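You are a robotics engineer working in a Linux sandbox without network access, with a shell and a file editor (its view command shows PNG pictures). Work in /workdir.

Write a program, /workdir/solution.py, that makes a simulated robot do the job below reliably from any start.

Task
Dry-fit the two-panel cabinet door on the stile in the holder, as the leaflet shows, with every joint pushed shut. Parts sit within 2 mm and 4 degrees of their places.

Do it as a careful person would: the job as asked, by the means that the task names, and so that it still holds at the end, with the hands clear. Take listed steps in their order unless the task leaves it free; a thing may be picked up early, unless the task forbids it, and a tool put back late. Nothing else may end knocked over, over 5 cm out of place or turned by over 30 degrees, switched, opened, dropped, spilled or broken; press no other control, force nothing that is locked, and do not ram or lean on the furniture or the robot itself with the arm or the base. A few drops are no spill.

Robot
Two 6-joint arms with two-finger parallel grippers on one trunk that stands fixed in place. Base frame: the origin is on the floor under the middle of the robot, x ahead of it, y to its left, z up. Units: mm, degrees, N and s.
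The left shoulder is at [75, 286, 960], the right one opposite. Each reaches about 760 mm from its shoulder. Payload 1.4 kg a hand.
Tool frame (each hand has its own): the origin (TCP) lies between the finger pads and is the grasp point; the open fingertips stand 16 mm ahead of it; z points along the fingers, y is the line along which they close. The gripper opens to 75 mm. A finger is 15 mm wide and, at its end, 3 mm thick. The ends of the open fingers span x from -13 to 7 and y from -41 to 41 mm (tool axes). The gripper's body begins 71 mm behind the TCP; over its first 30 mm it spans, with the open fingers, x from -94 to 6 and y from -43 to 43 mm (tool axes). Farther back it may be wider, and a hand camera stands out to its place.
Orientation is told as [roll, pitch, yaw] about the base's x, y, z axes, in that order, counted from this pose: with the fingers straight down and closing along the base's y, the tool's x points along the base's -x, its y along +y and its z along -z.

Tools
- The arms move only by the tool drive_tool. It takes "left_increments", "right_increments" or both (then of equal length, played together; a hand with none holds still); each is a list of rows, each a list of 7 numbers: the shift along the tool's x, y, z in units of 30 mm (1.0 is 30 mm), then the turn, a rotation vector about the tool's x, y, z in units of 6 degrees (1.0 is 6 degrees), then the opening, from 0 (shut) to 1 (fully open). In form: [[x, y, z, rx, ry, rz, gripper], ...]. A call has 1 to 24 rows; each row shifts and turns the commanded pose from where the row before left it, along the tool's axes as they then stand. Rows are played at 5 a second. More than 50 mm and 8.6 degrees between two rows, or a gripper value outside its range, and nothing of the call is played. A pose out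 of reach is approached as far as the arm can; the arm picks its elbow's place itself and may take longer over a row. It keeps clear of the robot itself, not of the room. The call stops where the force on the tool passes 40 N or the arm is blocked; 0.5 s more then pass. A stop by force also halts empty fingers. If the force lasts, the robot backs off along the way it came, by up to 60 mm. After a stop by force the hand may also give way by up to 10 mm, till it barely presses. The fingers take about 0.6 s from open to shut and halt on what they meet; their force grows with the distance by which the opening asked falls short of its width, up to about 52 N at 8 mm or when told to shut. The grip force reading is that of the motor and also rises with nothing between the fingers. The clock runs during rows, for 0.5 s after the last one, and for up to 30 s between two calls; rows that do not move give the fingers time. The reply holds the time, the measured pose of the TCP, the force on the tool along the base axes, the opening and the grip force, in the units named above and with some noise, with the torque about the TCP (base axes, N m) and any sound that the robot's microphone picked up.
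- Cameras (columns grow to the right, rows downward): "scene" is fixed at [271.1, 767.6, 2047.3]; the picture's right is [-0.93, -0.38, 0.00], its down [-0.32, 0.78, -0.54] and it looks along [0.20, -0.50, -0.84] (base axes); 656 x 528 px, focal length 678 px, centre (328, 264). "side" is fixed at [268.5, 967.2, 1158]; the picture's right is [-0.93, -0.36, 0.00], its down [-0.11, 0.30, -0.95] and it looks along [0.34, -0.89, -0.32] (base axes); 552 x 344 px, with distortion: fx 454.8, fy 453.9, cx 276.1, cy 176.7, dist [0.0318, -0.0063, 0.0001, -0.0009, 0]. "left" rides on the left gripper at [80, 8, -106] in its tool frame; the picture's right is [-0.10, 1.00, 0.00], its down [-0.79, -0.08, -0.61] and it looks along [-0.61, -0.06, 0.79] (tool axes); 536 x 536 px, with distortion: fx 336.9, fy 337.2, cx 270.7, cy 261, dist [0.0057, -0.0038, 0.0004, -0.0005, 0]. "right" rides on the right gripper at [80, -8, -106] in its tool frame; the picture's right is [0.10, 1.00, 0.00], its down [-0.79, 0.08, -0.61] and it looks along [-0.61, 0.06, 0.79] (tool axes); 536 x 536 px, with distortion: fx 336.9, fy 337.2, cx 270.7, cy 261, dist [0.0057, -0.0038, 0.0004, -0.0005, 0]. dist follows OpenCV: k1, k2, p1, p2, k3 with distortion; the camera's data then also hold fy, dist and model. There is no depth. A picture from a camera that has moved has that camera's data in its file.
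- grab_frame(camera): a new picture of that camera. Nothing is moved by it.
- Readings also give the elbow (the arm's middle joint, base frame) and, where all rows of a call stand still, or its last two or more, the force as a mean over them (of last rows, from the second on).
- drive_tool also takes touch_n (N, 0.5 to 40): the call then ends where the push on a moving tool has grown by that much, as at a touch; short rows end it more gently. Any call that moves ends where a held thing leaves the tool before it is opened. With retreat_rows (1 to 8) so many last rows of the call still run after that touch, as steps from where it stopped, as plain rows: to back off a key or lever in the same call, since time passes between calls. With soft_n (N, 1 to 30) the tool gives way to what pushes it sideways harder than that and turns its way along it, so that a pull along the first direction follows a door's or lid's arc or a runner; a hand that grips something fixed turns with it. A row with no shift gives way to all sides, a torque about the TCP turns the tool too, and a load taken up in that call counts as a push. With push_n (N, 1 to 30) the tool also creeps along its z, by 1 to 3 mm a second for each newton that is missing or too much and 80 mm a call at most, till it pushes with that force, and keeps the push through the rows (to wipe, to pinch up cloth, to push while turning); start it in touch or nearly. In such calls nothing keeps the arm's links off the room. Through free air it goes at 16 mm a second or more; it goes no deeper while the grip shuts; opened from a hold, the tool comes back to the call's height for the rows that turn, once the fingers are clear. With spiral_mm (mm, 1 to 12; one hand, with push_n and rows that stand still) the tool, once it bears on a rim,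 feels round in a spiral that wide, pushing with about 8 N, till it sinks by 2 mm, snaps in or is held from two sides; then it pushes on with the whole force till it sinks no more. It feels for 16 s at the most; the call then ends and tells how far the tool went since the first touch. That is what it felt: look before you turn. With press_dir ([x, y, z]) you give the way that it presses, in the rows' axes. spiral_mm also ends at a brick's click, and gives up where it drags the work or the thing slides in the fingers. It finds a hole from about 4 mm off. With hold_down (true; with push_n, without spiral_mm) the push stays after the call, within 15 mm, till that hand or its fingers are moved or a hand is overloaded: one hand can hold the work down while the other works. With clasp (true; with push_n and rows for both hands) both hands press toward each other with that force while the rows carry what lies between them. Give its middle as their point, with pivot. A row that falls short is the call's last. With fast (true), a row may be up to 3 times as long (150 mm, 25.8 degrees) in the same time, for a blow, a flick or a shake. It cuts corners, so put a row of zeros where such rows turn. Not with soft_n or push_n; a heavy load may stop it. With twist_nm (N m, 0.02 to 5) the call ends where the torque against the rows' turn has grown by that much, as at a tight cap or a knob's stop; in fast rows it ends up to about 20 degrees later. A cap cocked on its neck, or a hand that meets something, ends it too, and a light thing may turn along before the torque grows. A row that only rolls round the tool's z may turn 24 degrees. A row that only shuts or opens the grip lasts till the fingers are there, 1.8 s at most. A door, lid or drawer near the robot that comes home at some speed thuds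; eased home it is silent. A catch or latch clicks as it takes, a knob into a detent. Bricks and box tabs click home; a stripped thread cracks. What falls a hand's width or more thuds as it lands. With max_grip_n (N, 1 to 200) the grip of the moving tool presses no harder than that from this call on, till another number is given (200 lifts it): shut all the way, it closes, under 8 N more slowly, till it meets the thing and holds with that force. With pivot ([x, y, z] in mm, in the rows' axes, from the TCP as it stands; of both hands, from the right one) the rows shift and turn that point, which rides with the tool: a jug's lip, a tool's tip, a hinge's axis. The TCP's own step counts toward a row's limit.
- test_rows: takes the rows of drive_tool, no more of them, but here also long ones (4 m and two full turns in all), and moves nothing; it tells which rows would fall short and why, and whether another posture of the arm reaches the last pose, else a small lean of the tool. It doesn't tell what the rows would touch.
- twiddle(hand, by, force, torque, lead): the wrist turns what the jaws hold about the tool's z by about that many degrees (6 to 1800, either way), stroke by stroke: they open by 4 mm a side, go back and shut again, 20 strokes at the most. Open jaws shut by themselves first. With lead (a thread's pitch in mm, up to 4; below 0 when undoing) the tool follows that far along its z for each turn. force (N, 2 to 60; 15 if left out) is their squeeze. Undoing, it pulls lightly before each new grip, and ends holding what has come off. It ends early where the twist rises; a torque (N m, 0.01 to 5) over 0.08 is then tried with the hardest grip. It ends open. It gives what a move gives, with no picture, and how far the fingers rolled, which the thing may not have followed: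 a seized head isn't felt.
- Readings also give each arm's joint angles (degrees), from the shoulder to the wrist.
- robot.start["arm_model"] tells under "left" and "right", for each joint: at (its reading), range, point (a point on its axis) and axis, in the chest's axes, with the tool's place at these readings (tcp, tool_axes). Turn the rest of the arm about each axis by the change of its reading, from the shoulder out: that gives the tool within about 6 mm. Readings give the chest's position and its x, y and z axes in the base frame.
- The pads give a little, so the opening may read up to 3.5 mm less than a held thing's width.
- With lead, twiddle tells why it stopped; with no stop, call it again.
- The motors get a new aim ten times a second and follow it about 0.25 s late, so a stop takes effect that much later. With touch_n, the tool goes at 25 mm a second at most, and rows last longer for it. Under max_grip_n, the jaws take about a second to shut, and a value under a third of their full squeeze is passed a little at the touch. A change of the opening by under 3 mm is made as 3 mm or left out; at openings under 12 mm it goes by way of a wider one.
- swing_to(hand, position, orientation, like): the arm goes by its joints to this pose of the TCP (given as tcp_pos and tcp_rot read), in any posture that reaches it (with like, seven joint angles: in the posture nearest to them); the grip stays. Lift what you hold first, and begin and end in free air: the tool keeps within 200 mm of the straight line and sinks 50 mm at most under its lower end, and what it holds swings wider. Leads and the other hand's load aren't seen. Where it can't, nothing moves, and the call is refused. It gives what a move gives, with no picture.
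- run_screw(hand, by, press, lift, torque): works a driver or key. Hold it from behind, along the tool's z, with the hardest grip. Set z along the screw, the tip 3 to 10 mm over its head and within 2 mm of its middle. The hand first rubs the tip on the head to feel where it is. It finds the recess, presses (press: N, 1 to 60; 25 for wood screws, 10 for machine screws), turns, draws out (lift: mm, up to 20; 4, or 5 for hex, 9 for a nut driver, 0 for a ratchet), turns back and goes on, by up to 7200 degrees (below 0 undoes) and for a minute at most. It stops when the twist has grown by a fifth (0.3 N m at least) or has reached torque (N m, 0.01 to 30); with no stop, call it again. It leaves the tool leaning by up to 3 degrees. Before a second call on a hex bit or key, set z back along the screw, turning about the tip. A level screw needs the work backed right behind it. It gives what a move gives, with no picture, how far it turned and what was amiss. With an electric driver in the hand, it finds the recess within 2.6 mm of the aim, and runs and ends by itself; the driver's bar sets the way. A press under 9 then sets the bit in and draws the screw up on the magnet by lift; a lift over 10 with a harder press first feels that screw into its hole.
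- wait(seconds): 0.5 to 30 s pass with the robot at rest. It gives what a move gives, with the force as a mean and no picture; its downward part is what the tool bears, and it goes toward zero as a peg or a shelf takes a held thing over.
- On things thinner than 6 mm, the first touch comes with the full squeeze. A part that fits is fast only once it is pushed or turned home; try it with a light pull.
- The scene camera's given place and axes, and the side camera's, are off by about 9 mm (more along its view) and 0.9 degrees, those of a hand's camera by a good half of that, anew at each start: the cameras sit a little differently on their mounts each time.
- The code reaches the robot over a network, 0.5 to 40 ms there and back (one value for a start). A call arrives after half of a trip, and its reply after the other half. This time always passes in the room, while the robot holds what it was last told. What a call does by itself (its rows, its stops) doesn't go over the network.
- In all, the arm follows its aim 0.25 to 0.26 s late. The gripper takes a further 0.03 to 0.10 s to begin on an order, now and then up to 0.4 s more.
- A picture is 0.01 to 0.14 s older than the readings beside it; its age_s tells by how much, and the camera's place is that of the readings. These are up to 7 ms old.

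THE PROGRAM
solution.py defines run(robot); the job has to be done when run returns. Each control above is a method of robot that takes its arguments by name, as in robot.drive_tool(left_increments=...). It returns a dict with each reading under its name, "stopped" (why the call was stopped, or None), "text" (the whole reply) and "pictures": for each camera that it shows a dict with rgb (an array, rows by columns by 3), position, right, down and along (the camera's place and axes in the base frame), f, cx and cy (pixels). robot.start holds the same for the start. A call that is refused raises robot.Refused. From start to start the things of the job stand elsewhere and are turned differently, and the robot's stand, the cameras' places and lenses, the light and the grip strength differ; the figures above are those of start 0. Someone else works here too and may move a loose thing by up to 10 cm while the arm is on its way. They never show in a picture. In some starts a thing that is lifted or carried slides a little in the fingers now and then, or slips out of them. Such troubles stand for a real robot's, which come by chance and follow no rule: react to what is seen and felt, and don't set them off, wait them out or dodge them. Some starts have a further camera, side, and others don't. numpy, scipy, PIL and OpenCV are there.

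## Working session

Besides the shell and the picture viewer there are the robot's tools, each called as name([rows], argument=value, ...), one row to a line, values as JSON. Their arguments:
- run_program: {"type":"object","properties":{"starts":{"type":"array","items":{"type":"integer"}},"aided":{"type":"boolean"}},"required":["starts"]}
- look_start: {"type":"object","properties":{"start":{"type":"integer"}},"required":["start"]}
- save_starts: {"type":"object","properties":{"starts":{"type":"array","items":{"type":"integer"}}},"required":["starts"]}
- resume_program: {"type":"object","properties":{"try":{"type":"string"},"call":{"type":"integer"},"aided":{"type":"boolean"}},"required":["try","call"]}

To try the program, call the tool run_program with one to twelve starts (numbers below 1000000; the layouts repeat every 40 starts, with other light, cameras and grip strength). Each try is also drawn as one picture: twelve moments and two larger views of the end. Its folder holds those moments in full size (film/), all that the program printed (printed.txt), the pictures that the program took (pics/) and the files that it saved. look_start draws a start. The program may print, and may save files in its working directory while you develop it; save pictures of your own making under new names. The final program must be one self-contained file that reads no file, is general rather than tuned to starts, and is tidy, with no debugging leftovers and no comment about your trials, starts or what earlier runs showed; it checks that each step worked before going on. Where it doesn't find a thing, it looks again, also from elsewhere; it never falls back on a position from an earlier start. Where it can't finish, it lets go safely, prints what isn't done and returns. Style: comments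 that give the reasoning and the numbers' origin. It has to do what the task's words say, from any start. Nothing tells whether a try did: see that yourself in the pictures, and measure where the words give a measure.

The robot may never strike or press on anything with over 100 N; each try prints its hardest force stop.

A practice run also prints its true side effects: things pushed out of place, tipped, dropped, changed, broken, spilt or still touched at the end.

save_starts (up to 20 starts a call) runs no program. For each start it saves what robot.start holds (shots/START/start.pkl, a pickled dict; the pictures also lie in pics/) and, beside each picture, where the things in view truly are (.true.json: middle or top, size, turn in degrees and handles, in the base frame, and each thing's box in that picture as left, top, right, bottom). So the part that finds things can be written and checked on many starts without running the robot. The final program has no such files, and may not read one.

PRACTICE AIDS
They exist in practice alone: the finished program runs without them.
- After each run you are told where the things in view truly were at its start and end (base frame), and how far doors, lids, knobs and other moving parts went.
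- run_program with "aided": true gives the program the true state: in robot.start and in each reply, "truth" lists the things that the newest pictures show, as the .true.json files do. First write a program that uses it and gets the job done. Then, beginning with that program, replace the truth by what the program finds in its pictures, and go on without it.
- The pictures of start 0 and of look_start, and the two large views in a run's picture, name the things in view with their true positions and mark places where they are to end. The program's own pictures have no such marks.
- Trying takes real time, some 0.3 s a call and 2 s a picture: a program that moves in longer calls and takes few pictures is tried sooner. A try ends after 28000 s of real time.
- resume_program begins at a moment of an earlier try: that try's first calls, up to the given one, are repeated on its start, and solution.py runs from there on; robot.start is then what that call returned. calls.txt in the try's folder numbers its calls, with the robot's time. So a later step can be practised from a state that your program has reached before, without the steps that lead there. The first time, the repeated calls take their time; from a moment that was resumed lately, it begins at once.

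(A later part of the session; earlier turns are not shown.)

run_program(starts=[2038,2039,2040,2041,2042,2043,2044,2045,2046,2047,2048,2049])

```text
start 2038: the program ran to its end; ended at 1743 s after 1107 calls; force stops 1, the hardest at 40 N; side effects: none; picture: runs/056_start2038/film.png
truly, at the start (base frame, mm): door stile middle [449.0, 53.0, 750.0], turned -84.0 degrees; narrow rail middle [502.0, 276.0, 750.0], turned -90.0 degrees; wide rail middle [485.0, 371.0, 750.0], turned -97.0 degrees; narrow rail middle [495.0, 497.0, 750.0], turned -55.0 degrees; beech tenon middle [450.0, -249.0, 765.0], turned -57.0 degrees; beech tenon middle [487.0, -304.0, 765.0], turned -57.0 degrees; beech tenon middle [492.0, -221.0, 765.0], turned -57.0 degrees; beech tenon middle [529.0, -276.0, 765.0], turned -57.0 degrees; beech tenon middle [534.0, -193.0, 765.0], turned -57.0 degrees; beech tenon middle [570.0, -248.0, 765.0], turned -57.0 degrees; door panel middle [729.0, -289.0, 818.0], turned -88.0 degrees; door panel middle [785.0, -286.0, 818.0], turned -88.0 degrees; door stile middle [700.0, 250.0, 762.0], turned 119.0 degrees; tenon block middle [510.0, -248.0, 749.0], turned -57.0 degrees
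truly, at the end (base frame, mm): door stile middle [647.0, 40.0, 950.0], turned -90.0 degrees; narrow rail middle [647.0, -117.0, 862.0], turned 89.0 degrees; wide rail middle [647.0, 40.0, 862.0], turned -90.0 degrees; narrow rail middle [647.0, 198.0, 862.0], turned -89.0 degrees; beech tenon middle [647.0, 198.0, 796.0], turned 90.0 degrees; beech tenon middle [647.0, 40.0, 797.0], turned -90.0 degrees; beech tenon middle [647.0, -118.0, 797.0], turned -90.0 degrees; beech tenon middle [647.0, 199.0, 926.0], turned -91.0 degrees; beech tenon middle [647.0, 41.0, 926.0], turned 89.0 degrees; beech tenon middle [647.0, -118.0, 927.0], turned -90.0 degrees; door panel middle [647.0, 123.0, 861.0], turned -90.0 degrees; door panel middle [647.0, -41.0, 861.0], turned -90.0 degrees; door stile middle [647.0, 40.0, 774.0], turned 90.0 degrees
lower stile: in, to 0.1 mm
lower left tenon: in, to 0.0 mm
lower middle tenon: in, to 0.0 mm
lower right tenon: in, to 0.0 mm
left rail: in, to 0.0 mm
middle rail: in, to 0.0 mm
right rail: in, to 0.2 mm
left panel: in, to 1.3 mm
right panel: in, to 1.3 mm
upper left tenon: in, to 0.0 mm
upper middle tenon: in, to 0.0 mm
upper right tenon: in, to 0.0 mm
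upper stile: in, to 0.0 mm
upper stile: in, to 0.0 mm
The door is together.

start 2039: the program ran to its end; ended at 1456 s after 896 calls; force stops 0; side effects: none; picture: runs/056_start2039/film.png
truly, at the start (base frame, mm): door stile middle [411.0, -31.0, 750.0], turned -92.0 degrees; narrow rail middle [503.0, 244.0, 750.0], turned -77.0 degrees; wide rail middle [420.0, 333.0, 750.0], turned -90.0 degrees; narrow rail middle [541.0, 445.0, 750.0], turned -122.0 degrees; beech tenon middle [400.0, -300.0, 765.0], turned -66.0 degrees; beech tenon middle [426.0, -361.0, 765.0], turned -66.0 degrees; beech tenon middle [445.0, -280.0, 765.0], turned -66.0 degrees; beech tenon middle [472.0, -340.0, 765.0], turned -66.0 degrees; beech tenon middle [491.0, -260.0, 765.0], turned -66.0 degrees; beech tenon middle [518.0, -320.0, 765.0], turned -66.0 degrees; door panel middle [634.0, -325.0, 818.0], turned -81.0 degrees; door panel middle [689.0, -316.0, 818.0], turned -81.0 degrees; door stile middle [651.0, -27.0, 771.0], turned -160.0 degrees; tenon block middle [459.0, -310.0, 749.0], turned -66.0 degrees
truly, at the end (base frame, mm): door stile middle [547.0, -10.0, 950.0], turned -90.0 degrees; narrow rail middle [547.0, 148.0, 862.0], turned -90.0 degrees; wide rail middle [547.0, -9.0, 862.0], turned -90.0 degrees; narrow rail middle [547.0, -167.0, 862.0], turned 90.0 degrees; beech tenon middle [547.0, 148.0, 798.0], turned 90.0 degrees; beech tenon middle [547.0, -9.0, 797.0], turned -90.0 degrees; beech tenon middle [547.0, -168.0, 797.0], turned -90.0 degrees; beech tenon middle [547.0, 148.0, 927.0], turned -90.0 degrees; beech tenon middle [547.0, -10.0, 927.0], turned -90.0 degrees; beech tenon middle [547.0, -168.0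, 926.0], turned -89.0 degrees; door panel middle [547.0, 72.0, 861.0], turned -90.0 degrees; door panel middle [547.0, -92.0, 861.0], turned -90.0 degrees; door stile middle [547.0, -10.0, 774.0], turned -90.0 degrees
lower stile: in, to 0.3 mm
lower left tenon: in, to 0.6 mm
lower middle tenon: in, to 0.0 mm
lower right tenon: in, to 0.0 mm
left rail: in, to 0.8 mm
middle rail: in, to 0.5 mm
right rail: in, to 0.2 mm
left panel: in, to 1.6 mm
right panel: in, to 1.5 mm
upper left tenon: in, to 0.1 mm
upper middle tenon: in, to 0.0 mm
upper right tenon: in, to 0.0 mm
upper stile: in, to 0.7 mm
upper stile: in, to 0.5 mm
The door is together.

start 2040: the program ran to its end; ended at 2129 s after 1399 calls; force stops 0; side effects: none; picture: runs/056_start2040/film.png
truly, at the start (base frame, mm): door stile middle [437.0, -79.0, 750.0], turned -94.0 degrees; narrow rail middle [562.0, 185.0, 750.0], turned -91.0 degrees; wide rail middle [493.0, 270.0, 750.0], turned -96.0 degrees; narrow rail middle [495.0, 394.0, 750.0], turned -75.0 degrees; beech tenon middle [421.0, -368.0, 765.0], turned -87.0 degrees; beech tenon middle [424.0, -433.0, 765.0], turned -87.0 degrees; beech tenon middle [471.0, -365.0, 765.0], turned -87.0 degrees; beech tenon middle [474.0, -431.0, 765.0], turned -87.0 degrees; beech tenon middle [521.0, -363.0, 765.0], turned -87.0 degrees; beech tenon middle [524.0, -429.0, 765.0], turned -87.0 degrees; door panel middle [760.0, -313.0, 818.0], turned -86.0 degrees; door panel middle [816.0, -308.0, 818.0], turned -86.0 degrees; door stile middle [666.0, -74.0, 774.0], turned 38.0 degrees; tenon block middle [472.0, -398.0, 749.0], turned -87.0 degrees
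truly, at the end (base frame, mm): door stile middle [646.0, -60.0, 950.0], turned -90.0 degrees; narrow rail middle [647.0, -218.0, 862.0], turned 90.0 degrees; wide rail middle [647.0, -60.0, 862.0], turned -90.0 degrees; narrow rail middle [647.0, 99.0, 862.0], turned -89.0 degrees; door panel middle [647.0, -141.0, 861.0], turned 90.0 degrees; door panel middle [647.0, 22.0, 861.0], turned -90.0 degrees; door stile middle [647.0, -60.0, 774.0], turned 90.0 degrees
lower stile: in, to 0.1 mm
lower left tenon: in, to 0.0 mm
lower middle tenon: in, to 1.0 mm
lower right tenon: in, to 0.0 mm
left rail: in, to 0.0 mm
middle rail: in, to 0.0 mm
right rail: in, to 0.0 mm
setback: the jaws did not close on the panel
setback: the jaws did not close on the panel
right panel: in, to 1.2 mm
left panel: in, to 1.5 mm
upper left tenon: in, to 0.0 mm
upper middle tenon: in, to 0.0 mm
upper right tenon: in, to 1.1 mm
setback: the stile does not go in
upper stile: in, to 0.6 mm
upper stile: in, to 0.6 mm
The door is together.

start 2041: the program ran to its end; ended at 4190 s after 1920 calls; force stops 0; side effects: none; picture: runs/056_start2041/film.png
truly, at the start (base frame, mm): door stile middle [409.0, -6.0, 750.0], turned -82.0 degrees; narrow rail middle [456.0, 224.0, 750.0], turned -83.0 degrees; wide rail middle [544.0, 320.0, 750.0], turned -101.0 degrees; narrow rail middle [488.0, 429.0, 750.0], turned -86.0 degrees; beech tenon middle [404.0, -233.0, 765.0], turned -95.0 degrees; beech tenon middle [399.0, -299.0, 765.0], turned -95.0 degrees; beech tenon middle [454.0, -238.0, 765.0], turned -95.0 degrees; beech tenon middle [448.0, -303.0, 765.0], turned -95.0 degrees; beech tenon middle [504.0, -242.0, 765.0], turned -95.0 degrees; beech tenon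 middle [498.0, -308.0, 765.0], turned -95.0 degrees; door panel middle [587.0, -354.0, 818.0], turned -90.0 degrees; door panel middle [643.0, -354.0, 818.0], turned -90.0 degrees; door stile middle [695.0, -37.0, 762.0], turned -91.0 degrees; tenon block middle [451.0, -270.0, 749.0], turned -95.0 degrees; panel stand middle [618.0, -354.0, 753.0], turned -90.0 degrees
truly, at the end (base frame, mm): door stile middle [409.0, -6.0, 750.0], turned -82.0 degrees; narrow rail middle [597.0, 149.0, 862.0], turned -89.0 degrees; wide rail middle [598.0, -12.0, 862.0], turned 89.0 degrees; narrow rail middle [597.0, -169.0, 862.0], turned 90.0 degrees; beech tenon middle [597.0, -12.0, 797.0], turned -91.0 degrees; beech tenon middle [454.0, -238.0, 765.0], turned -95.0 degrees; beech tenon middle [597.0, -168.0, 797.0], turned -90.0 degrees; beech tenon middle [504.0, -242.0, 765.0], turned -95.0 degrees; beech tenon middle [498.0, -308.0, 765.0], turned -95.0 degrees; door panel middle [597.0, -93.0, 861.0], turned 90.0 degrees; door panel middle [948.0, 173.0, 745.0], turned 5.0 degrees; door stile middle [597.0, -11.0, 774.0], turned -90.0 degrees
lower stile: in, to 0.4 mm
lower left tenon: in, to 0.0 mm
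lower middle tenon: in, to 0.8 mm
lower right tenon: in, to 0.0 mm
setback: the rail is not where it should be
left rail: in, to 0.8 mm
middle rail: in, to 0.0 mm
right rail: in, to 0.2 mm
right panel: in, to 1.0 mm
setback: the panel is not where it should be
setback: the panel is not where it should be
setback: the left panel has not gone into its seat
setback: the jaws did not close on the panel
setback: the panel is not where it should be
setback: not found: panel
setback: not found: panel
setback: not found: panel
setback: not found: panel
setback: not found: panel
not done: left panel, upper left tenon, upper middle tenon, upper right tenon, upper stile
setback: not found: panel
setback: not found: panel
setback: not found: panel
setback: not found: panel
not done: the panels' stand is not back in its place

start 2042: the program ran to its end; ended at 1424 s after 842 calls; force stops 0; side effects: none; picture: runs/056_start2042/film.png
truly, at the start (base frame, mm): door stile middle [373.0, -102.0, 750.0], turned -91.0 degrees; narrow rail middle [433.0, 140.0, 750.0], turned -105.0 degrees; wide rail middle [431.0, 231.0, 750.0], turned -96.0 degrees; narrow rail middle [396.0, 347.0, 750.0], turned -108.0 degrees; beech tenon middle [366.0, -373.0, 765.0], turned -70.0 degrees; beech tenon middle [388.0, -435.0, 765.0], turned -70.0 degrees; beech tenon middle [413.0, -356.0, 765.0], turned -70.0 degrees; beech tenon middle [435.0, -418.0, 765.0], turned -70.0 degrees; beech tenon middle [460.0, -339.0, 765.0], turned -70.0 degrees; beech tenon middle [482.0, -402.0, 765.0], turned -70.0 degrees; door panel middle [652.0, -315.0, 818.0], turned -111.0 degrees; door panel middle [704.0, -334.0, 818.0], turned -111.0 degrees; door stile middle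 [617.0, -134.0, 773.0], turned -160.0 degrees; tenon block middle [424.0, -387.0, 749.0], turned -70.0 degrees
truly, at the end (base frame, mm): door stile middle [547.0, -109.0, 950.0], turned -90.0 degrees; narrow rail middle [548.0, -267.0, 862.0], turned 90.0 degrees; wide rail middle [547.0, -109.0, 862.0], turned -90.0 degrees; narrow rail middle [547.0, 48.0, 862.0], turned -90.0 degrees; beech tenon middle [547.0, 48.0, 796.0], turned -91.0 degrees; beech tenon middle [547.0, -110.0, 797.0], turned -91.0 degrees; beech tenon middle [547.0, -268.0, 797.0], turned -90.0 degrees; beech tenon middle [547.0, 48.0, 927.0], turned -91.0 degrees; beech tenon middle [547.0, -110.0, 927.0], turned -90.0 degrees; beech tenon middle [548.0, -267.0, 927.0], turned -90.0 degrees; door panel middle [547.0, -190.0, 861.0], turned -90.0 degrees; door panel middle [547.0, -28.0, 861.0], turned -90.0 degrees; door stile middle [547.0, -110.0, 774.0], turned -90.0 degrees
lower stile: in, to 0.2 mm
lower left tenon: in, to 0.0 mm
lower middle tenon: in, to 0.5 mm
lower right tenon: in, to 0.1 mm
setback: the left arm was stopped: stopped in row 5 (left hand): the held thing left the tool; the commanded pose is now the measured one
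left rail: in, to 1.0 mm
middle rail: in, to 0.0 mm
right rail: in, to 1.4 mm
right panel: in, to 1.4 mm
left panel: in, to 1.4 mm
upper left tenon: in, to 0.0 mm
upper middle tenon: in, to 0.0 mm
upper right tenon: in, to 0.1 mm
upper stile: in, to 0.6 mm
upper stile: in, to 0.5 mm
The door is together.

start 2043: the program ran to its end; ended at 1461 s after 829 calls; force stops 0; side effects: none; picture: runs/056_start2043/film.png
truly, at the start (base frame, mm): door stile middle [334.0, -107.0, 750.0], turned -86.0 degrees; narrow rail middle [412.0, 181.0, 750.0], turned -81.0 degrees; wide rail middle [356.0, 275.0, 750.0], turned -99.0 degrees; narrow rail middle [369.0, 363.0, 750.0], turned -99.0 degrees; beech tenon middle [314.0, -397.0, 765.0], turned -77.0 degrees; beech tenon middle [328.0, -461.0, 765.0], turned -77.0 degrees; beech tenon middle [363.0, -386.0, 765.0], turned -77.0 degrees; beech tenon middle [377.0, -450.0, 765.0], turned -77.0 degrees; beech tenon middle [412.0, -375.0, 765.0], turned -77.0 degrees; beech tenon middle [426.0, -439.0, 765.0], turned -77.0 degrees; door panel middle [592.0, -376.0, 818.0], turned -127.0 degrees; door panel middle [637.0, -410.0, 818.0], turned -127.0 degrees; door stile middle [569.0, 3.0, 762.0], turned 86.0 degrees; tenon block middle [370.0, -418.0, 749.0], turned -77.0 degrees; panel stand middle [617.0, -395.0, 753.0], turned -127.0 degrees
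truly, at the end (base frame, mm): door stile middle [497.0, -60.0, 950.0], turned 90.0 degrees; narrow rail middle [497.0, -218.0, 862.0], turned 90.0 degrees; wide rail middle [497.0, -60.0, 862.0], turned -90.0 degrees; narrow rail middle [497.0, 97.0, 862.0], turned -90.0 degrees; beech tenon middle [497.0, 97.0, 797.0], turned 90.0 degrees; beech tenon middle [497.0, -218.0, 797.0], turned -90.0 degrees; beech tenon middle [497.0, 97.0, 926.0], turned -90.0 degrees; beech tenon middle [497.0, -60.0, 927.0], turned -90.0 degrees; beech tenon middle [497.0, -218.0, 926.0], turned -90.0 degrees; door panel middle [497.0, -142.0, 861.0], turned -90.0 degrees; door panel middle [497.0, 21.0, 861.0], turned -90.0 degrees; door stile middle [497.0, -60.0, 774.0], turned 90.0 degrees
lower stile: in, to 0.1 mm
lower left tenon: in, to 0.0 mm
lower middle tenon: in, to 0.4 mm
lower right tenon: in, to 0.0 mm
left rail: in, to 0.1 mm
middle rail: in, to 0.0 mm
right rail: in, to 0.2 mm
right panel: in, to 1.6 mm
left panel: in, to 1.0 mm
upper left tenon: in, to 0.0 mm
upper middle tenon: in, to 0.6 mm
upper right tenon: in, to 0.0 mm
upper stile: in, to 0.7 mm
upper stile: in, to 0.6 mm
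The door is together.

start 2044: the program ran to its end; ended at 1501 s after 862 calls; force stops 0; side effects: none; picture: runs/056_start2044/film.png
truly, at the start (base frame, mm): door stile middle [365.0, 111.0, 750.0], turned -92.0 degrees; narrow rail middle [484.0, 319.0, 750.0], turned -71.0 degrees; wide rail middle [373.0, 409.0, 750.0], turned -89.0 degrees; narrow rail middle [423.0, 523.0, 750.0], turned -113.0 degrees; beech tenon middle [385.0, -210.0, 765.0], turned -102.0 degrees; beech tenon middle [371.0, -275.0, 765.0], turned -102.0 degrees; beech tenon middle [434.0, -221.0, 765.0], turned -102.0 degrees; beech tenon middle [420.0, -285.0, 765.0], turned -102.0 degrees; beech tenon middle [483.0, -231.0, 765.0], turned -102.0 degrees; beech tenon middle [469.0, -296.0, 765.0], turned -102.0 degrees; door panel middle [578.0, -239.0, 818.0], turned -96.0 degrees; door panel middle [633.0, -245.0, 818.0], turned -96.0 degrees; door stile middle [578.0, 53.0, 774.0], turned -53.0 degrees; tenon block middle [427.0, -253.0, 749.0], turned -102.0 degrees
truly, at the end (base frame, mm): door stile middle [547.0, 91.0, 950.0], turned -90.0 degrees; narrow rail middle [547.0, -67.0, 862.0], turned 90.0 degrees; wide rail middle [547.0, 91.0, 862.0], turned -91.0 degrees; narrow rail middle [547.0, 248.0, 862.0], turned -89.0 degrees; beech tenon middle [547.0, 90.0, 796.0], turned -90.0 degrees; beech tenon middle [547.0, 248.0, 797.0], turned -90.0 degrees; beech tenon middle [547.0, 249.0, 926.0], turned -90.0 degrees; beech tenon middle [547.0, -67.0, 797.0], turned -90.0 degrees; beech tenon middle [547.0, -68.0, 926.0], turned -89.0 degrees; beech tenon middle [547.0, 90.0, 927.0], turned -91.0 degrees; door panel middle [547.0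, 172.0, 861.0], turned -90.0 degrees; door panel middle [547.0, 10.0, 861.0], turned -90.0 degrees; door stile middle [547.0, 90.0, 774.0], turned -90.0 degrees
lower stile: in, to 0.8 mm
lower left tenon: in, to 0.1 mm
lower middle tenon: in, to 0.0 mm
lower right tenon: in, to 0.0 mm
left rail: in, to 0.2 mm
middle rail: in, to 1.3 mm
right rail: in, to 0.3 mm
left panel: in, to 1.6 mm
right panel: in, to 1.4 mm
upper left tenon: in, to 0.0 mm
upper middle tenon: in, to 0.0 mm
upper right tenon: in, to 0.0 mm
upper stile: in, to 0.7 mm
upper stile: in, to 0.3 mm
The door is together.

start 2045: the program ran to its end; ended at 2085 s after 1421 calls; force stops 1, the hardest at 40 N; side effects: none; picture: runs/056_start2045/film.png
truly, at the start (base frame, mm): door stile middle [433.0, -93.0, 750.0], turned -90.0 degrees; narrow rail middle [440.0, 172.0, 750.0], turned -96.0 degrees; wide rail middle [434.0, 273.0, 750.0], turned -97.0 degrees; narrow rail middle [559.0, 406.0, 750.0], turned -97.0 degrees; beech tenon middle [425.0, -340.0, 765.0], turned -126.0 degrees; beech tenon middle [387.0, -394.0, 765.0], turned -126.0 degrees; beech tenon middle [466.0, -369.0, 765.0], turned -126.0 degrees; beech tenon middle [428.0, -423.0, 765.0], turned -126.0 degrees; beech tenon middle [507.0, -398.0, 765.0], turned -126.0 degrees; beech tenon middle [468.0, -452.0, 765.0], turned -126.0 degrees; door panel middle [646.0, -363.0, 818.0], turned -79.0 degrees; door panel middle [701.0, -352.0, 818.0], turned -79.0 degrees; door stile middle [587.0, -35.0, 774.0], turned 126.0 degrees; tenon block middle [447.0, -396.0, 749.0], turned -126.0 degrees; panel stand middle [677.0, -357.0, 753.0], turned -79.0 degrees
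truly, at the end (base frame, mm): door stile middle [597.0, -59.0, 950.0], turned -90.0 degrees; narrow rail middle [597.0, 98.0, 862.0], turned -89.0 degrees; wide rail middle [597.0, -60.0, 862.0], turned -90.0 degrees; narrow rail middle [597.0, -217.0, 862.0], turned 90.0 degrees; beech tenon middle [597.0, -60.0, 797.0], turned -90.0 degrees; beech tenon middle [597.0, 98.0, 797.0], turned -89.0 degrees; beech tenon middle [597.0, 99.0, 926.0], turned -90.0 degrees; beech tenon middle [597.0, -218.0, 797.0], turned -90.0 degrees; beech tenon middle [597.0, -218.0, 927.0], turned -90.0 degrees; beech tenon middle [597.0, -60.0, 928.0], turned -90.0 degrees; door panel middle [597.0, -141.0, 861.0], turned 90.0 degrees; door panel middle [597.0, 22.0, 861.0], turned 90.0 degrees; door stile middle [597.0, -60.0, 774.0], turned -90.0 degrees
setback: the stile does not go in
lower stile: in, to 0.1 mm
lower left tenon: in, to 0.2 mm
lower middle tenon: in, to 0.0 mm
lower right tenon: in, to 1.0 mm
left rail: in, to 0.2 mm
setback: the left arm was stopped: stopped in row 6 (left hand): the held thing left the tool; the commanded pose is now the measured one
middle rail: in, to 0.1 mm
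right rail: in, to 0.6 mm
right panel: in, to 1.4 mm
left panel: in, to 1.2 mm
upper left tenon: in, to 0.0 mm
upper middle tenon: in, to 1.1 mm
upper right tenon: in, to 0.0 mm
upper stile: in, to 0.7 mm
upper stile: in, to 0.7 mm
The door is together.

start 2046: the program ran to its end; ended at 2673 s after 1757 calls; force stops 0; side effects: none; picture: runs/056_start2046/film.png
truly, at the start (base frame, mm): door stile middle [440.0, 58.0, 750.0], turned -93.0 degrees; narrow rail middle [480.0, 320.0, 750.0], turned -78.0 degrees; wide rail middle [510.0, 423.0, 750.0], turned -84.0 degrees; narrow rail middle [502.0, 500.0, 750.0], turned -94.0 degrees; beech tenon middle [431.0, -222.0, 765.0], turned -85.0 degrees; beech tenon middle [481.0, -218.0, 765.0], turned -85.0 degrees; beech tenon middle [487.0, -284.0, 765.0], turned -85.0 degrees; beech tenon middle [531.0, -214.0, 765.0], turned -85.0 degrees; beech tenon middle [537.0, -280.0, 765.0], turned -85.0 degrees; door panel middle [661.0, -270.0, 818.0], turned -90.0 degrees; door panel middle [717.0, -270.0, 818.0], turned -90.0 degrees; door stile middle [719.0, 164.0, 762.0], turned 88.0 degrees; tenon block middle [484.0, -251.0, 749.0], turned -85.0 degrees
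truly, at the end (base frame, mm): door stile middle [647.0, 89.0, 950.0], turned -90.0 degrees; narrow rail middle [647.0, -69.0, 862.0], turned 91.0 degrees; wide rail middle [647.0, 90.0, 862.0], turned -89.0 degrees; narrow rail middle [646.0, 247.0, 862.0], turned -89.0 degrees; beech tenon middle [647.0, 248.0, 797.0], turned 90.0 degrees; beech tenon middle [647.0, -68.0, 797.0], turned -90.0 degrees; beech tenon middle [647.0, 90.0, 928.0], turned -91.0 degrees; door panel middle [647.0, 171.0, 861.0], turned -90.0 degrees; door panel middle [647.0, 8.0, 861.0], turned -90.0 degrees; door stile middle [647.0, 90.0, 774.0], turned 90.0 degrees
lower stile: in, to 0.8 mm
lower left tenon: in, to 0.0 mm
lower middle tenon: in, to 0.0 mm
lower right tenon: in, to 0.1 mm
setback: the rail is not where it should be
left rail: in, to 1.2 mm
middle rail: in, to 0.0 mm
right rail: in, to 0.0 mm
left panel: in, to 1.0 mm
right panel: in, to 0.6 mm
upper left tenon: in, to 0.0 mm
upper middle tenon: in, to 0.7 mm
setback: the right arm does not reach
upper right tenon: in, to 0.0 mm
setback: the stile does not go in
upper stile: in, to 1.4 mm
upper stile: in, to 0.8 mm
The door is together.

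start 2047: the program ran to its end; ended at 1580 s after 1036 calls; force stops 0; side effects: none; picture: runs/056_start2047/film.png
truly, at the start (base frame, mm): door stile middle [384.0, 5.0, 750.0], turned -88.0 degrees; narrow rail middle [431.0, 239.0, 750.0], turned -102.0 degrees; wide rail middle [513.0, 370.0, 750.0], turned -81.0 degrees; narrow rail middle [550.0, 489.0, 750.0], turned -61.0 degrees; beech tenon middle [437.0, -278.0, 765.0], turned -73.0 degrees; beech tenon middle [456.0, -341.0, 765.0], turned -73.0 degrees; beech tenon middle [485.0, -264.0, 765.0], turned -73.0 degrees; beech tenon middle [503.0, -327.0, 765.0], turned -73.0 degrees; beech tenon middle [533.0, -249.0, 765.0], turned -73.0 degrees; beech tenon middle [551.0, -313.0, 765.0], turned -73.0 degrees; door panel middle [681.0, -214.0, 818.0], turned -129.0 degrees; door panel middle [724.0, -249.0, 818.0], turned -129.0 degrees; door stile middle [639.0, 50.0, 774.0], turned 38.0 degrees; tenon block middle [494.0, -295.0, 749.0], turned -73.0 degrees
truly, at the end (base frame, mm): door stile middle [597.0, 40.0, 950.0], turned -90.0 degrees; narrow rail middle [597.0, 198.0, 862.0], turned -90.0 degrees; wide rail middle [597.0, 39.0, 862.0], turned -90.0 degrees; narrow rail middle [597.0, -118.0, 862.0], turned 89.0 degrees; beech tenon middle [597.0, 198.0, 797.0], turned -90.0 degrees; beech tenon middle [597.0, 40.0, 797.0], turned -91.0 degrees; beech tenon middle [597.0, -118.0, 796.0], turned -91.0 degrees; beech tenon middle [597.0, 198.0, 928.0], turned -91.0 degrees; beech tenon middle [597.0, 39.0, 927.0], turned -90.0 degrees; beech tenon middle [597.0, -118.0, 926.0], turned -90.0 degrees; door panel middle [597.0, 121.0, 861.0], turned -90.0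 degrees; door panel middle [597.0, -42.0, 861.0], turned -90.0 degrees; door stile middle [597.0, 40.0, 774.0], turned 90.0 degrees
lower stile: in, to 0.3 mm
lower left tenon: in, to 1.0 mm
lower middle tenon: in, to 0.0 mm
lower right tenon: in, to 0.0 mm
left rail: in, to 0.0 mm
middle rail: in, to 0.0 mm
right rail: in, to 0.4 mm
left panel: in, to 1.2 mm
right panel: in, to 1.8 mm
upper left tenon: in, to 1.4 mm
upper middle tenon: in, to 0.4 mm
upper right tenon: in, to 0.0 mm
upper stile: in, to 0.8 mm
upper stile: in, to 0.7 mm
The door is together.

start 2048: the program ran to its end; ended at 2397 s after 2210 calls; force stops 0; side effects: none; picture: runs/056_start2048/film.png
truly, at the start (base frame, mm): door stile middle [385.0, -37.0, 750.0], turned -93.0 degrees; narrow rail middle [395.0, 189.0, 750.0], turned -88.0 degrees; wide rail middle [461.0, 275.0, 750.0], turned -104.0 degrees; narrow rail middle [424.0, 389.0, 750.0], turned -104.0 degrees; beech tenon middle [327.0, -309.0, 765.0], turned -87.0 degrees; beech tenon middle [331.0, -375.0, 765.0], turned -87.0 degrees; beech tenon middle [377.0, -306.0, 765.0], turned -87.0 degrees; beech tenon middle [380.0, -372.0, 765.0], turned -87.0 degrees; beech tenon middle [427.0, -303.0, 765.0], turned -87.0 degrees; beech tenon middle [430.0, -369.0, 765.0], turned -87.0 degrees; door panel middle [539.0, -377.0, 818.0], turned -94.0 degrees; door panel middle [595.0, -380.0, 818.0], turned -94.0 degrees; door stile middle [540.0, -73.0, 774.0], turned 57.0 degrees; tenon block middle [379.0, -339.0, 749.0], turned -87.0 degrees; panel stand middle [570.0, -379.0, 753.0], turned -94.0 degrees
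truly, at the end (base frame, mm): door stile middle [458.0, -78.0, 778.0], turned -100.0 degrees; narrow rail middle [395.0, 189.0, 750.0], turned -88.0 degrees; wide rail middle [461.0, 275.0, 750.0], turned -104.0 degrees; narrow rail middle [424.0, 389.0, 750.0], turned -104.0 degrees; beech tenon middle [327.0, -309.0, 765.0], turned -87.0 degrees; beech tenon middle [331.0, -375.0, 765.0], turned -87.0 degrees; beech tenon middle [377.0, -306.0, 765.0], turned -87.0 degrees; beech tenon middle [380.0, -372.0, 765.0], turned -87.0 degrees; beech tenon middle [427.0, -303.0, 765.0], turned -87.0 degrees; beech tenon middle [430.0, -369.0, 765.0], turned -87.0 degrees; door panel middle [539.0, -377.0, 818.0], turned -94.0 degrees; door panel middle [595.0, -380.0, 818.0], turned -94.0 degrees; door stile middle [572.0, -85.0, 762.0], turned 27.0 degrees
setback: the right arm was stopped: stopped in row 8 (right hand): the held thing left the tool; the commanded pose is now the measured one
setback: the stile does not go in
setback: the stile does not go in
setback: the stile does not go in
setback: the stile does not go in
setback: the stile does not go in
setback: the stile does not go in
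setback: the stile does not go in
setback: the stile does not go in
setback: the stile does not go in
not done: lower stile, lower left tenon, lower middle tenon, lower right tenon, left rail, middle rail, right rail, right panel, left panel, upper left tenon, upper middle tenon, upper right tenon, upper stile

start 2049: the program ran to its end; ended at 1448 s after 879 calls; force stops 0; side effects: none; picture: runs/056_start2049/film.png
truly, at the start (base frame, mm): door stile middle [371.0, 41.0, 750.0], turned -78.0 degrees; narrow rail middle [395.0, 280.0, 750.0], turned -97.0 degrees; wide rail middle [409.0, 369.0, 750.0], turned -101.0 degrees; narrow rail middle [516.0, 490.0, 750.0], turned -101.0 degrees; beech tenon middle [380.0, -235.0, 765.0], turned -88.0 degrees; beech tenon middle [383.0, -301.0, 765.0], turned -88.0 degrees; beech tenon middle [430.0, -233.0, 765.0], turned -88.0 degrees; beech tenon middle [433.0, -299.0, 765.0], turned -88.0 degrees; beech tenon middle [480.0, -231.0, 765.0], turned -88.0 degrees; beech tenon middle [483.0, -297.0, 765.0], turned -88.0 degrees; door panel middle [601.0, -294.0, 818.0], turned -122.0 degrees; door panel middle [648.0, -323.0, 818.0], turned -122.0 degrees; door stile middle [638.0, 96.0, 762.0], turned -78.0 degrees; tenon block middle [432.0, -266.0, 749.0], turned -88.0 degrees
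truly, at the end (base frame, mm): door stile middle [547.0, 40.0, 949.0], turned -90.0 degrees; narrow rail middle [547.0, 198.0, 862.0], turned -90.0 degrees; wide rail middle [547.0, 41.0, 862.0], turned -90.0 degrees; narrow rail middle [547.0, -117.0, 862.0], turned 90.0 degrees; beech tenon middle [547.0, 199.0, 797.0], turned -90.0 degrees; beech tenon middle [547.0, -118.0, 797.0], turned -90.0 degrees; beech tenon middle [547.0, 40.0, 927.0], turned -90.0 degrees; door panel middle [547.0, -41.0, 861.0], turned -90.0 degrees; door panel middle [547.0, 122.0, 861.0], turned -90.0 degrees; door stile middle [547.0, 40.0, 774.0], turned -90.0 degrees
lower stile: in, to 0.7 mm
lower left tenon: in, to 0.0 mm
lower middle tenon: in, to 0.0 mm
lower right tenon: in, to 0.0 mm
left rail: in, to 1.2 mm
middle rail: in, to 0.0 mm
right rail: in, to 0.0 mm
right panel: in, to 1.8 mm
left panel: in, to 1.4 mm
upper left tenon: in, to 0.0 mm
upper middle tenon: in, to 0.0 mm
upper right tenon: in, to 0.4 mm
upper stile: in, to 0.7 mm
upper stile: in, to 0.6 mm
The door is together.
```

```bash
cd /workdir; cmp solution.py /tmp/final_056.py && echo same; ls runs/056_start2048/pics | grep scene.png | tr '\n' ' '; echo; ls runs/056_start2041/pics | grep scene.png | tr '\n' ' '; for r in runs/056_*; do echo $r $(stat -c %y $r/calls.txt | cut -c12-19); done
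```

```text
same
000_scene.png 006_scene.png 007_scene.png 081_scene.png 100_scene.png 132_scene.png 
000_scene.png 006_scene.png 007_scene.png 087_scene.png 1147_scene.png 1172_scene.png 1181_scene.png 1215_scene.png 1232_scene.png 1252_scene.png 1288_scene.png 1322_scene.png 1349_scene.png 1370_scene.png 1388_scene.png 1408_scene.png 1445_scene.png 1479_scene.png 1514_scene.png 1536_scene.png 1554_scene.png 1588_scene.png 1627_scene.png 164_scene.png 1660_scene.png 1689_scene.png 1724_scene.png 1756_scene.png 1786_scene.png 1822_scene.png 1854_scene.png 1885_scene.png 1916_scene.png 1944_scene.png 230_scene.png 278_scene.png 333_scene.png 343_scene.png 473_scene.png 540_scene.png 600_scene.png 622_scene.png 653_scene.png 744_scene.png 762_scene.png runs/056_start2038 00:00:00
runs/056_start2039 00:00:00
runs/056_start2040 00:00:00
runs/056_start2041 00:00:00
runs/056_start2042 00:00:00
runs/056_start2043 00:00:00
runs/056_start2044 00:00:00
runs/056_start2045 00:00:00
runs/056_start2046 00:00:00
runs/056_start2047 00:00:00
runs/056_start2048 00:00:00
runs/056_start2049 00:00:00
```

View /workdir/runs/056_start2048/film.png

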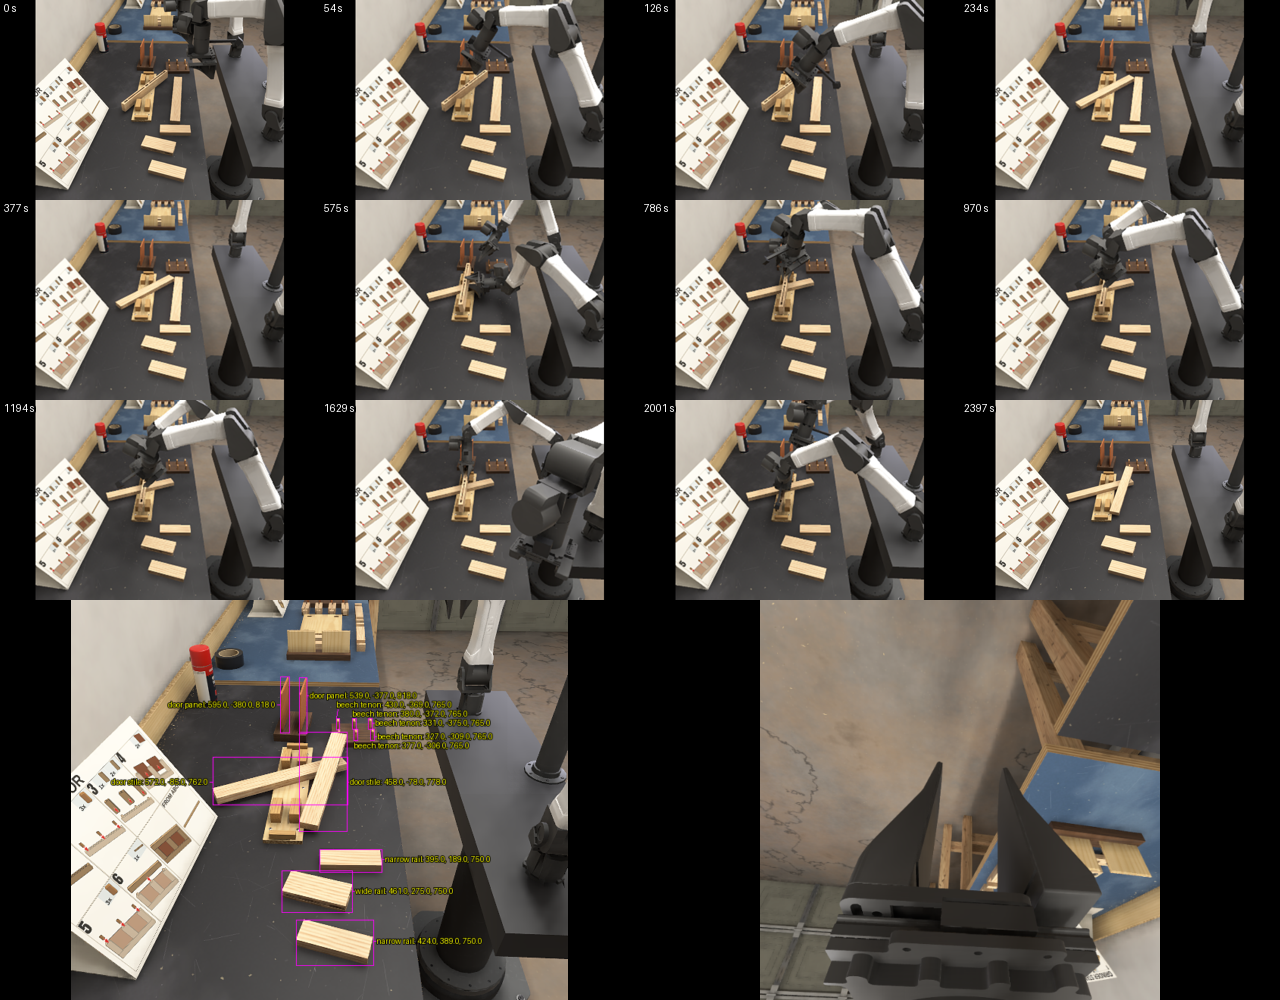

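View /workdir/runs/056_start2041/film.png

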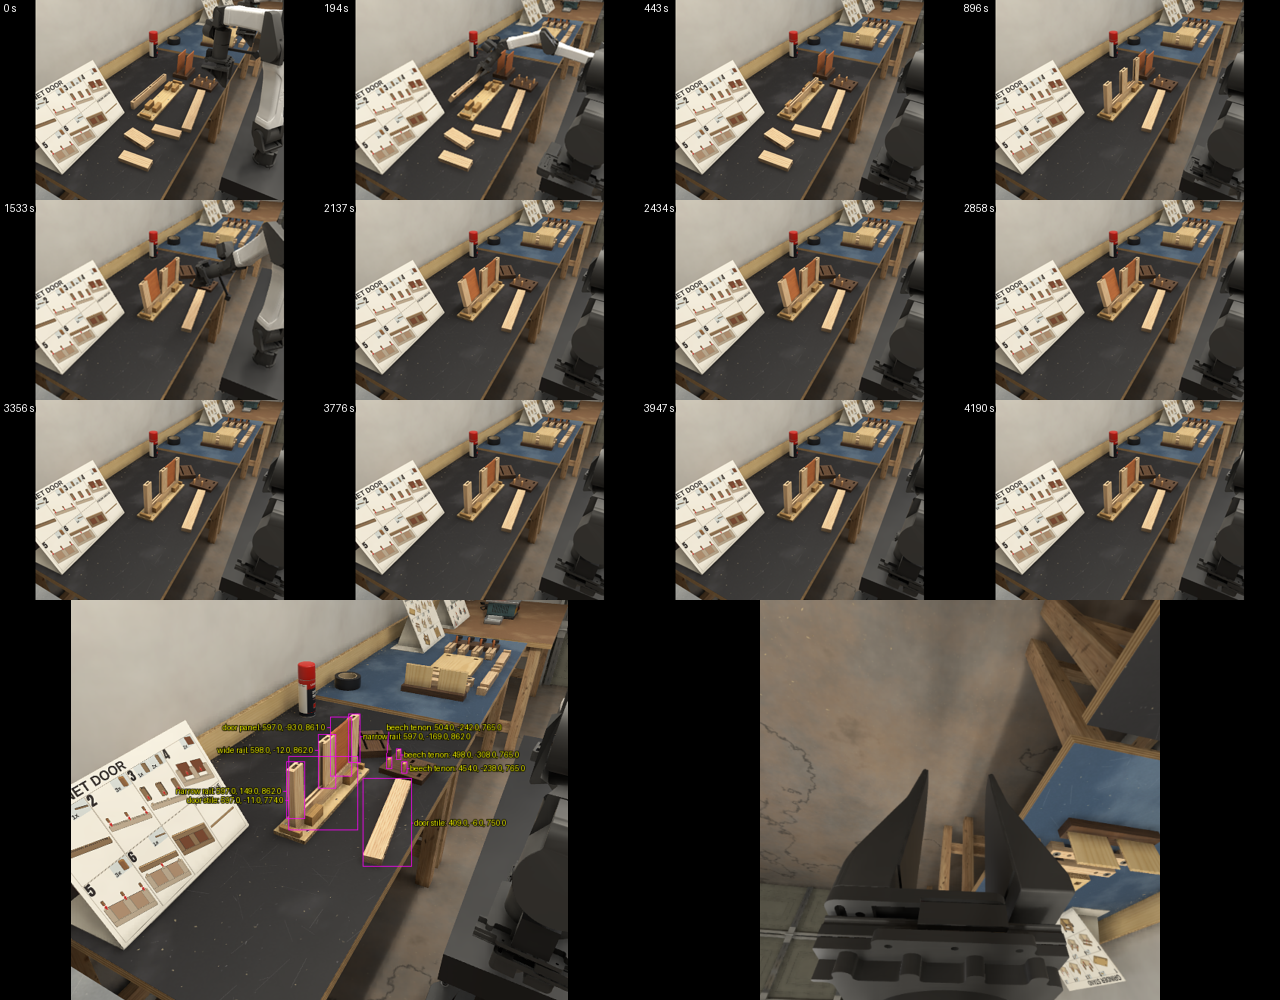

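```bash
cd /workdir; cmp solution.py /tmp/final_056.py && echo same; cat runs/056_start2048/printed.txt | head -40; cat src/l_job.py
```

```text
same
setback: the right arm was stopped: stopped in row 8 (right hand): the held thing left the tool; the commanded pose is now the measured one
setback: the stile does not go in
setback: the stile does not go in
setback: the stile does not go in
setback: the stile does not go in
setback: the stile does not go in
setback: the stile does not go in
setback: the stile does not go in
setback: the stile does not go in
setback: the stile does not go in
not done: lower stile, lower left tenon, lower middle tenon, lower right tenon, left rail, middle rail, right rail, right panel, left panel, upper left tenon, upper middle tenon, upper right tenon, upper stile


# ---------------------------------------------------------------------------
# The job
# ---------------------------------------------------------------------------

ATTEMPTS = 10                           # at one seat


def take_stock(cell):
    """What was taken for the holder counts as that only once a hand's camera has seen it."""
    if not (cell.left.sightings or cell.right.sightings):
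        cell.missing = kit()
        find_holder(cell)
    survey(cell)


def choose(cell, seat):
    """The loose part that is to go into the seat."""
    parts = [body for body in cell.bodies if body.shape is seat.kind.shape and body not in cell.door]
    if not parts:
        raise Setback(f"there is nothing to make the {seat.name} of")
    if seat.kind is STILE_KIND:
        # A stile on or behind the holder must go first: later it could not be got at. One that is
        # out of reach elsewhere waits until the bench is clearer.
        parts = [part for part in parts if abs((inv(cell.holder.T) @ part.T)[0, 3]) < HOLDER.half[0] + 20
                 or np.isfinite(pick_cost(cell, part))] or parts
        return max(parts, key=lambda part: apply(part.T, STILE.vertices)[:, 0].max()
                   - 3 * body_gap(apply(part.T, STILE_KIND.balls), STILE_KIND.radii, [cell.holder],
                                  bench=False))
    # The hand's camera trails below it, so the parts nearest to the robot are in its way.
    started = [part for part in parts if part.jammed or seat.flip(part) is not None]
    return min(started or parts, key=lambda part: min(pick_cost(cell, part), 9) + part.T[0, 3] / 200)


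def fill(cell, seat):
    """Goes on from whatever state the work is in, until the seat holds its part."""
    for count in range(11):
        part = cell.left.held or cell.right.held
        if not part:
            survey(cell)
            part = choose(cell, seat)
            if (flip := seat.flip(part)) is not None:
                return cell.seat(seat, part, flip)
            part.rejected = False       # if it does not come out, it is judged anew
        elif not part.examined:
            check_grip(cell, cell.hand_with(part))
        awkward = 0 if cell.hand_with(part) else pick_cost(cell, part)
        with contextlib.suppress(NoWay):
            if part.shape is PANEL and part.carrier and awkward > 0.3 + 0.2 * count:
                bring_round(cell, part.carrier)
                continue
            if part.shape is STILE and not part.jammed and count < 6 and awkward > (
                    2.8 if count or cell.setbacks else 3.8):
                rake(cell, part)
                continue
        for _ in range(3):              # the places for a hand-over are drawn at random
            if np.isfinite((plan := Plan(cell, part, seat)).cost):
                break
        else:
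            if cell.hand_with(part):
                put_down(cell, cell.hand_with(part))
            raise Setback(f"no grasp gets the {part.name} into its seat")
        say('plan %.1f' % plan.cost, plan.arm.name, log6(plan.grasp.T), plan.approach and vars(plan.approach), plan.way and (-plan.way.lean * plan.way.toward[0], plan.way.hold))
        if not cell.hand_with(part):
            take(cell, plan, part)
        elif plan.way:
            return fit_part(cell, plan, part)
        else:
            hand_over(cell, plan, part)
    raise Setback(f"the {part.name} keeps changing hands")


def regain(cell):
    """After a setback: notes what has slipped out, and gets the hands clear of what they are at."""
    for arm in cell.arms:
        arm.failures += 1
        arm.mishaps.append(arm.q)
        if arm.slipped():
            cell.lose(arm.held)
            arm.held = None
        elif arm.held:
            arm.held.examined = False
    for arm in sorted(cell.arms, key=lambda arm: bool(arm.held)):
        with contextlib.suppress(Setback):
            arm.relax()
            if cell.gaps(arm, arm.q) < 8 and (arm.held or arm.width > 2):
                arm.jaws(0 if arm.held else max(arm.opening, arm.width + 12))
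            for _ in range(4):
                if cell.gaps(arm, arm.q) < 8:
                    arm.move(shift(z=25) @ arm.tool() if arm.held else arm.tool() @ shift(z=-25))
    for arm in cell.arms:
        with contextlib.suppress(Setback):
            if not arm.held:
                cell.park(arm)


def persist(cell, step, attempts=ATTEMPTS):
    """Tries a step again and again, each time from the state that its last setback has left."""
    for arm in cell.arms:
        arm.mishaps.clear()
    for cell.setbacks in range(attempts):
        try:
            return step()
        except Setback as setback:
            print(f"setback: {setback}")
            say('SETBACK', setback)
            regain(cell)
            if cell.setbacks == attempts - 1:
                raise


def complete(cell, seat):
    say('=====', seat.name)
    if seat in cell.open_seats():
        fill(cell, seat)
    # What stays just a little proud is pushed home by the parts above.
    gap = drive_home(cell, seat)
    if gap > 4 and not seat.joints:
        give_up_on(cell, seat, seat.part)
    print(f"{seat.name}: in, to {max(gap, 0):.1f} mm")


def finish(cell):
    """If the upper stile is at its height over the lower one, all joints between them are shut."""
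    top = cell.seats[-1]
    complete(cell, top)
    if inspect(cell, top).max() > 1.5 * SHUT:
        raise Setback("the joints do not shut")


def run(robot):
    cell = Cell(robot)
    try:
        for arm in cell.arms:
            arm.anchor()
        persist(cell, functools.partial(take_stock, cell), 4)
        for seat in cell.seats:
            persist(cell, functools.partial(complete, cell, seat))
        persist(cell, functools.partial(finish, cell))
        print("The door is together.")
    except Setback:
        print("not done:", ", ".join(seat.name for seat in cell.open_seats()) or "the last joints")
    for arm in cell.arms:
        with contextlib.suppress(Setback):
            if arm.held:
                persist(cell, functools.partial(put_down, cell, arm), 3)
    try:
        persist(cell, functools.partial(put_back, cell), 4)
    except Setback:
        print("not done: the panels' stand is not back in its place")
    for arm in cell.arms:
        with contextlib.suppress(Setback):
            cell.park(arm)
```

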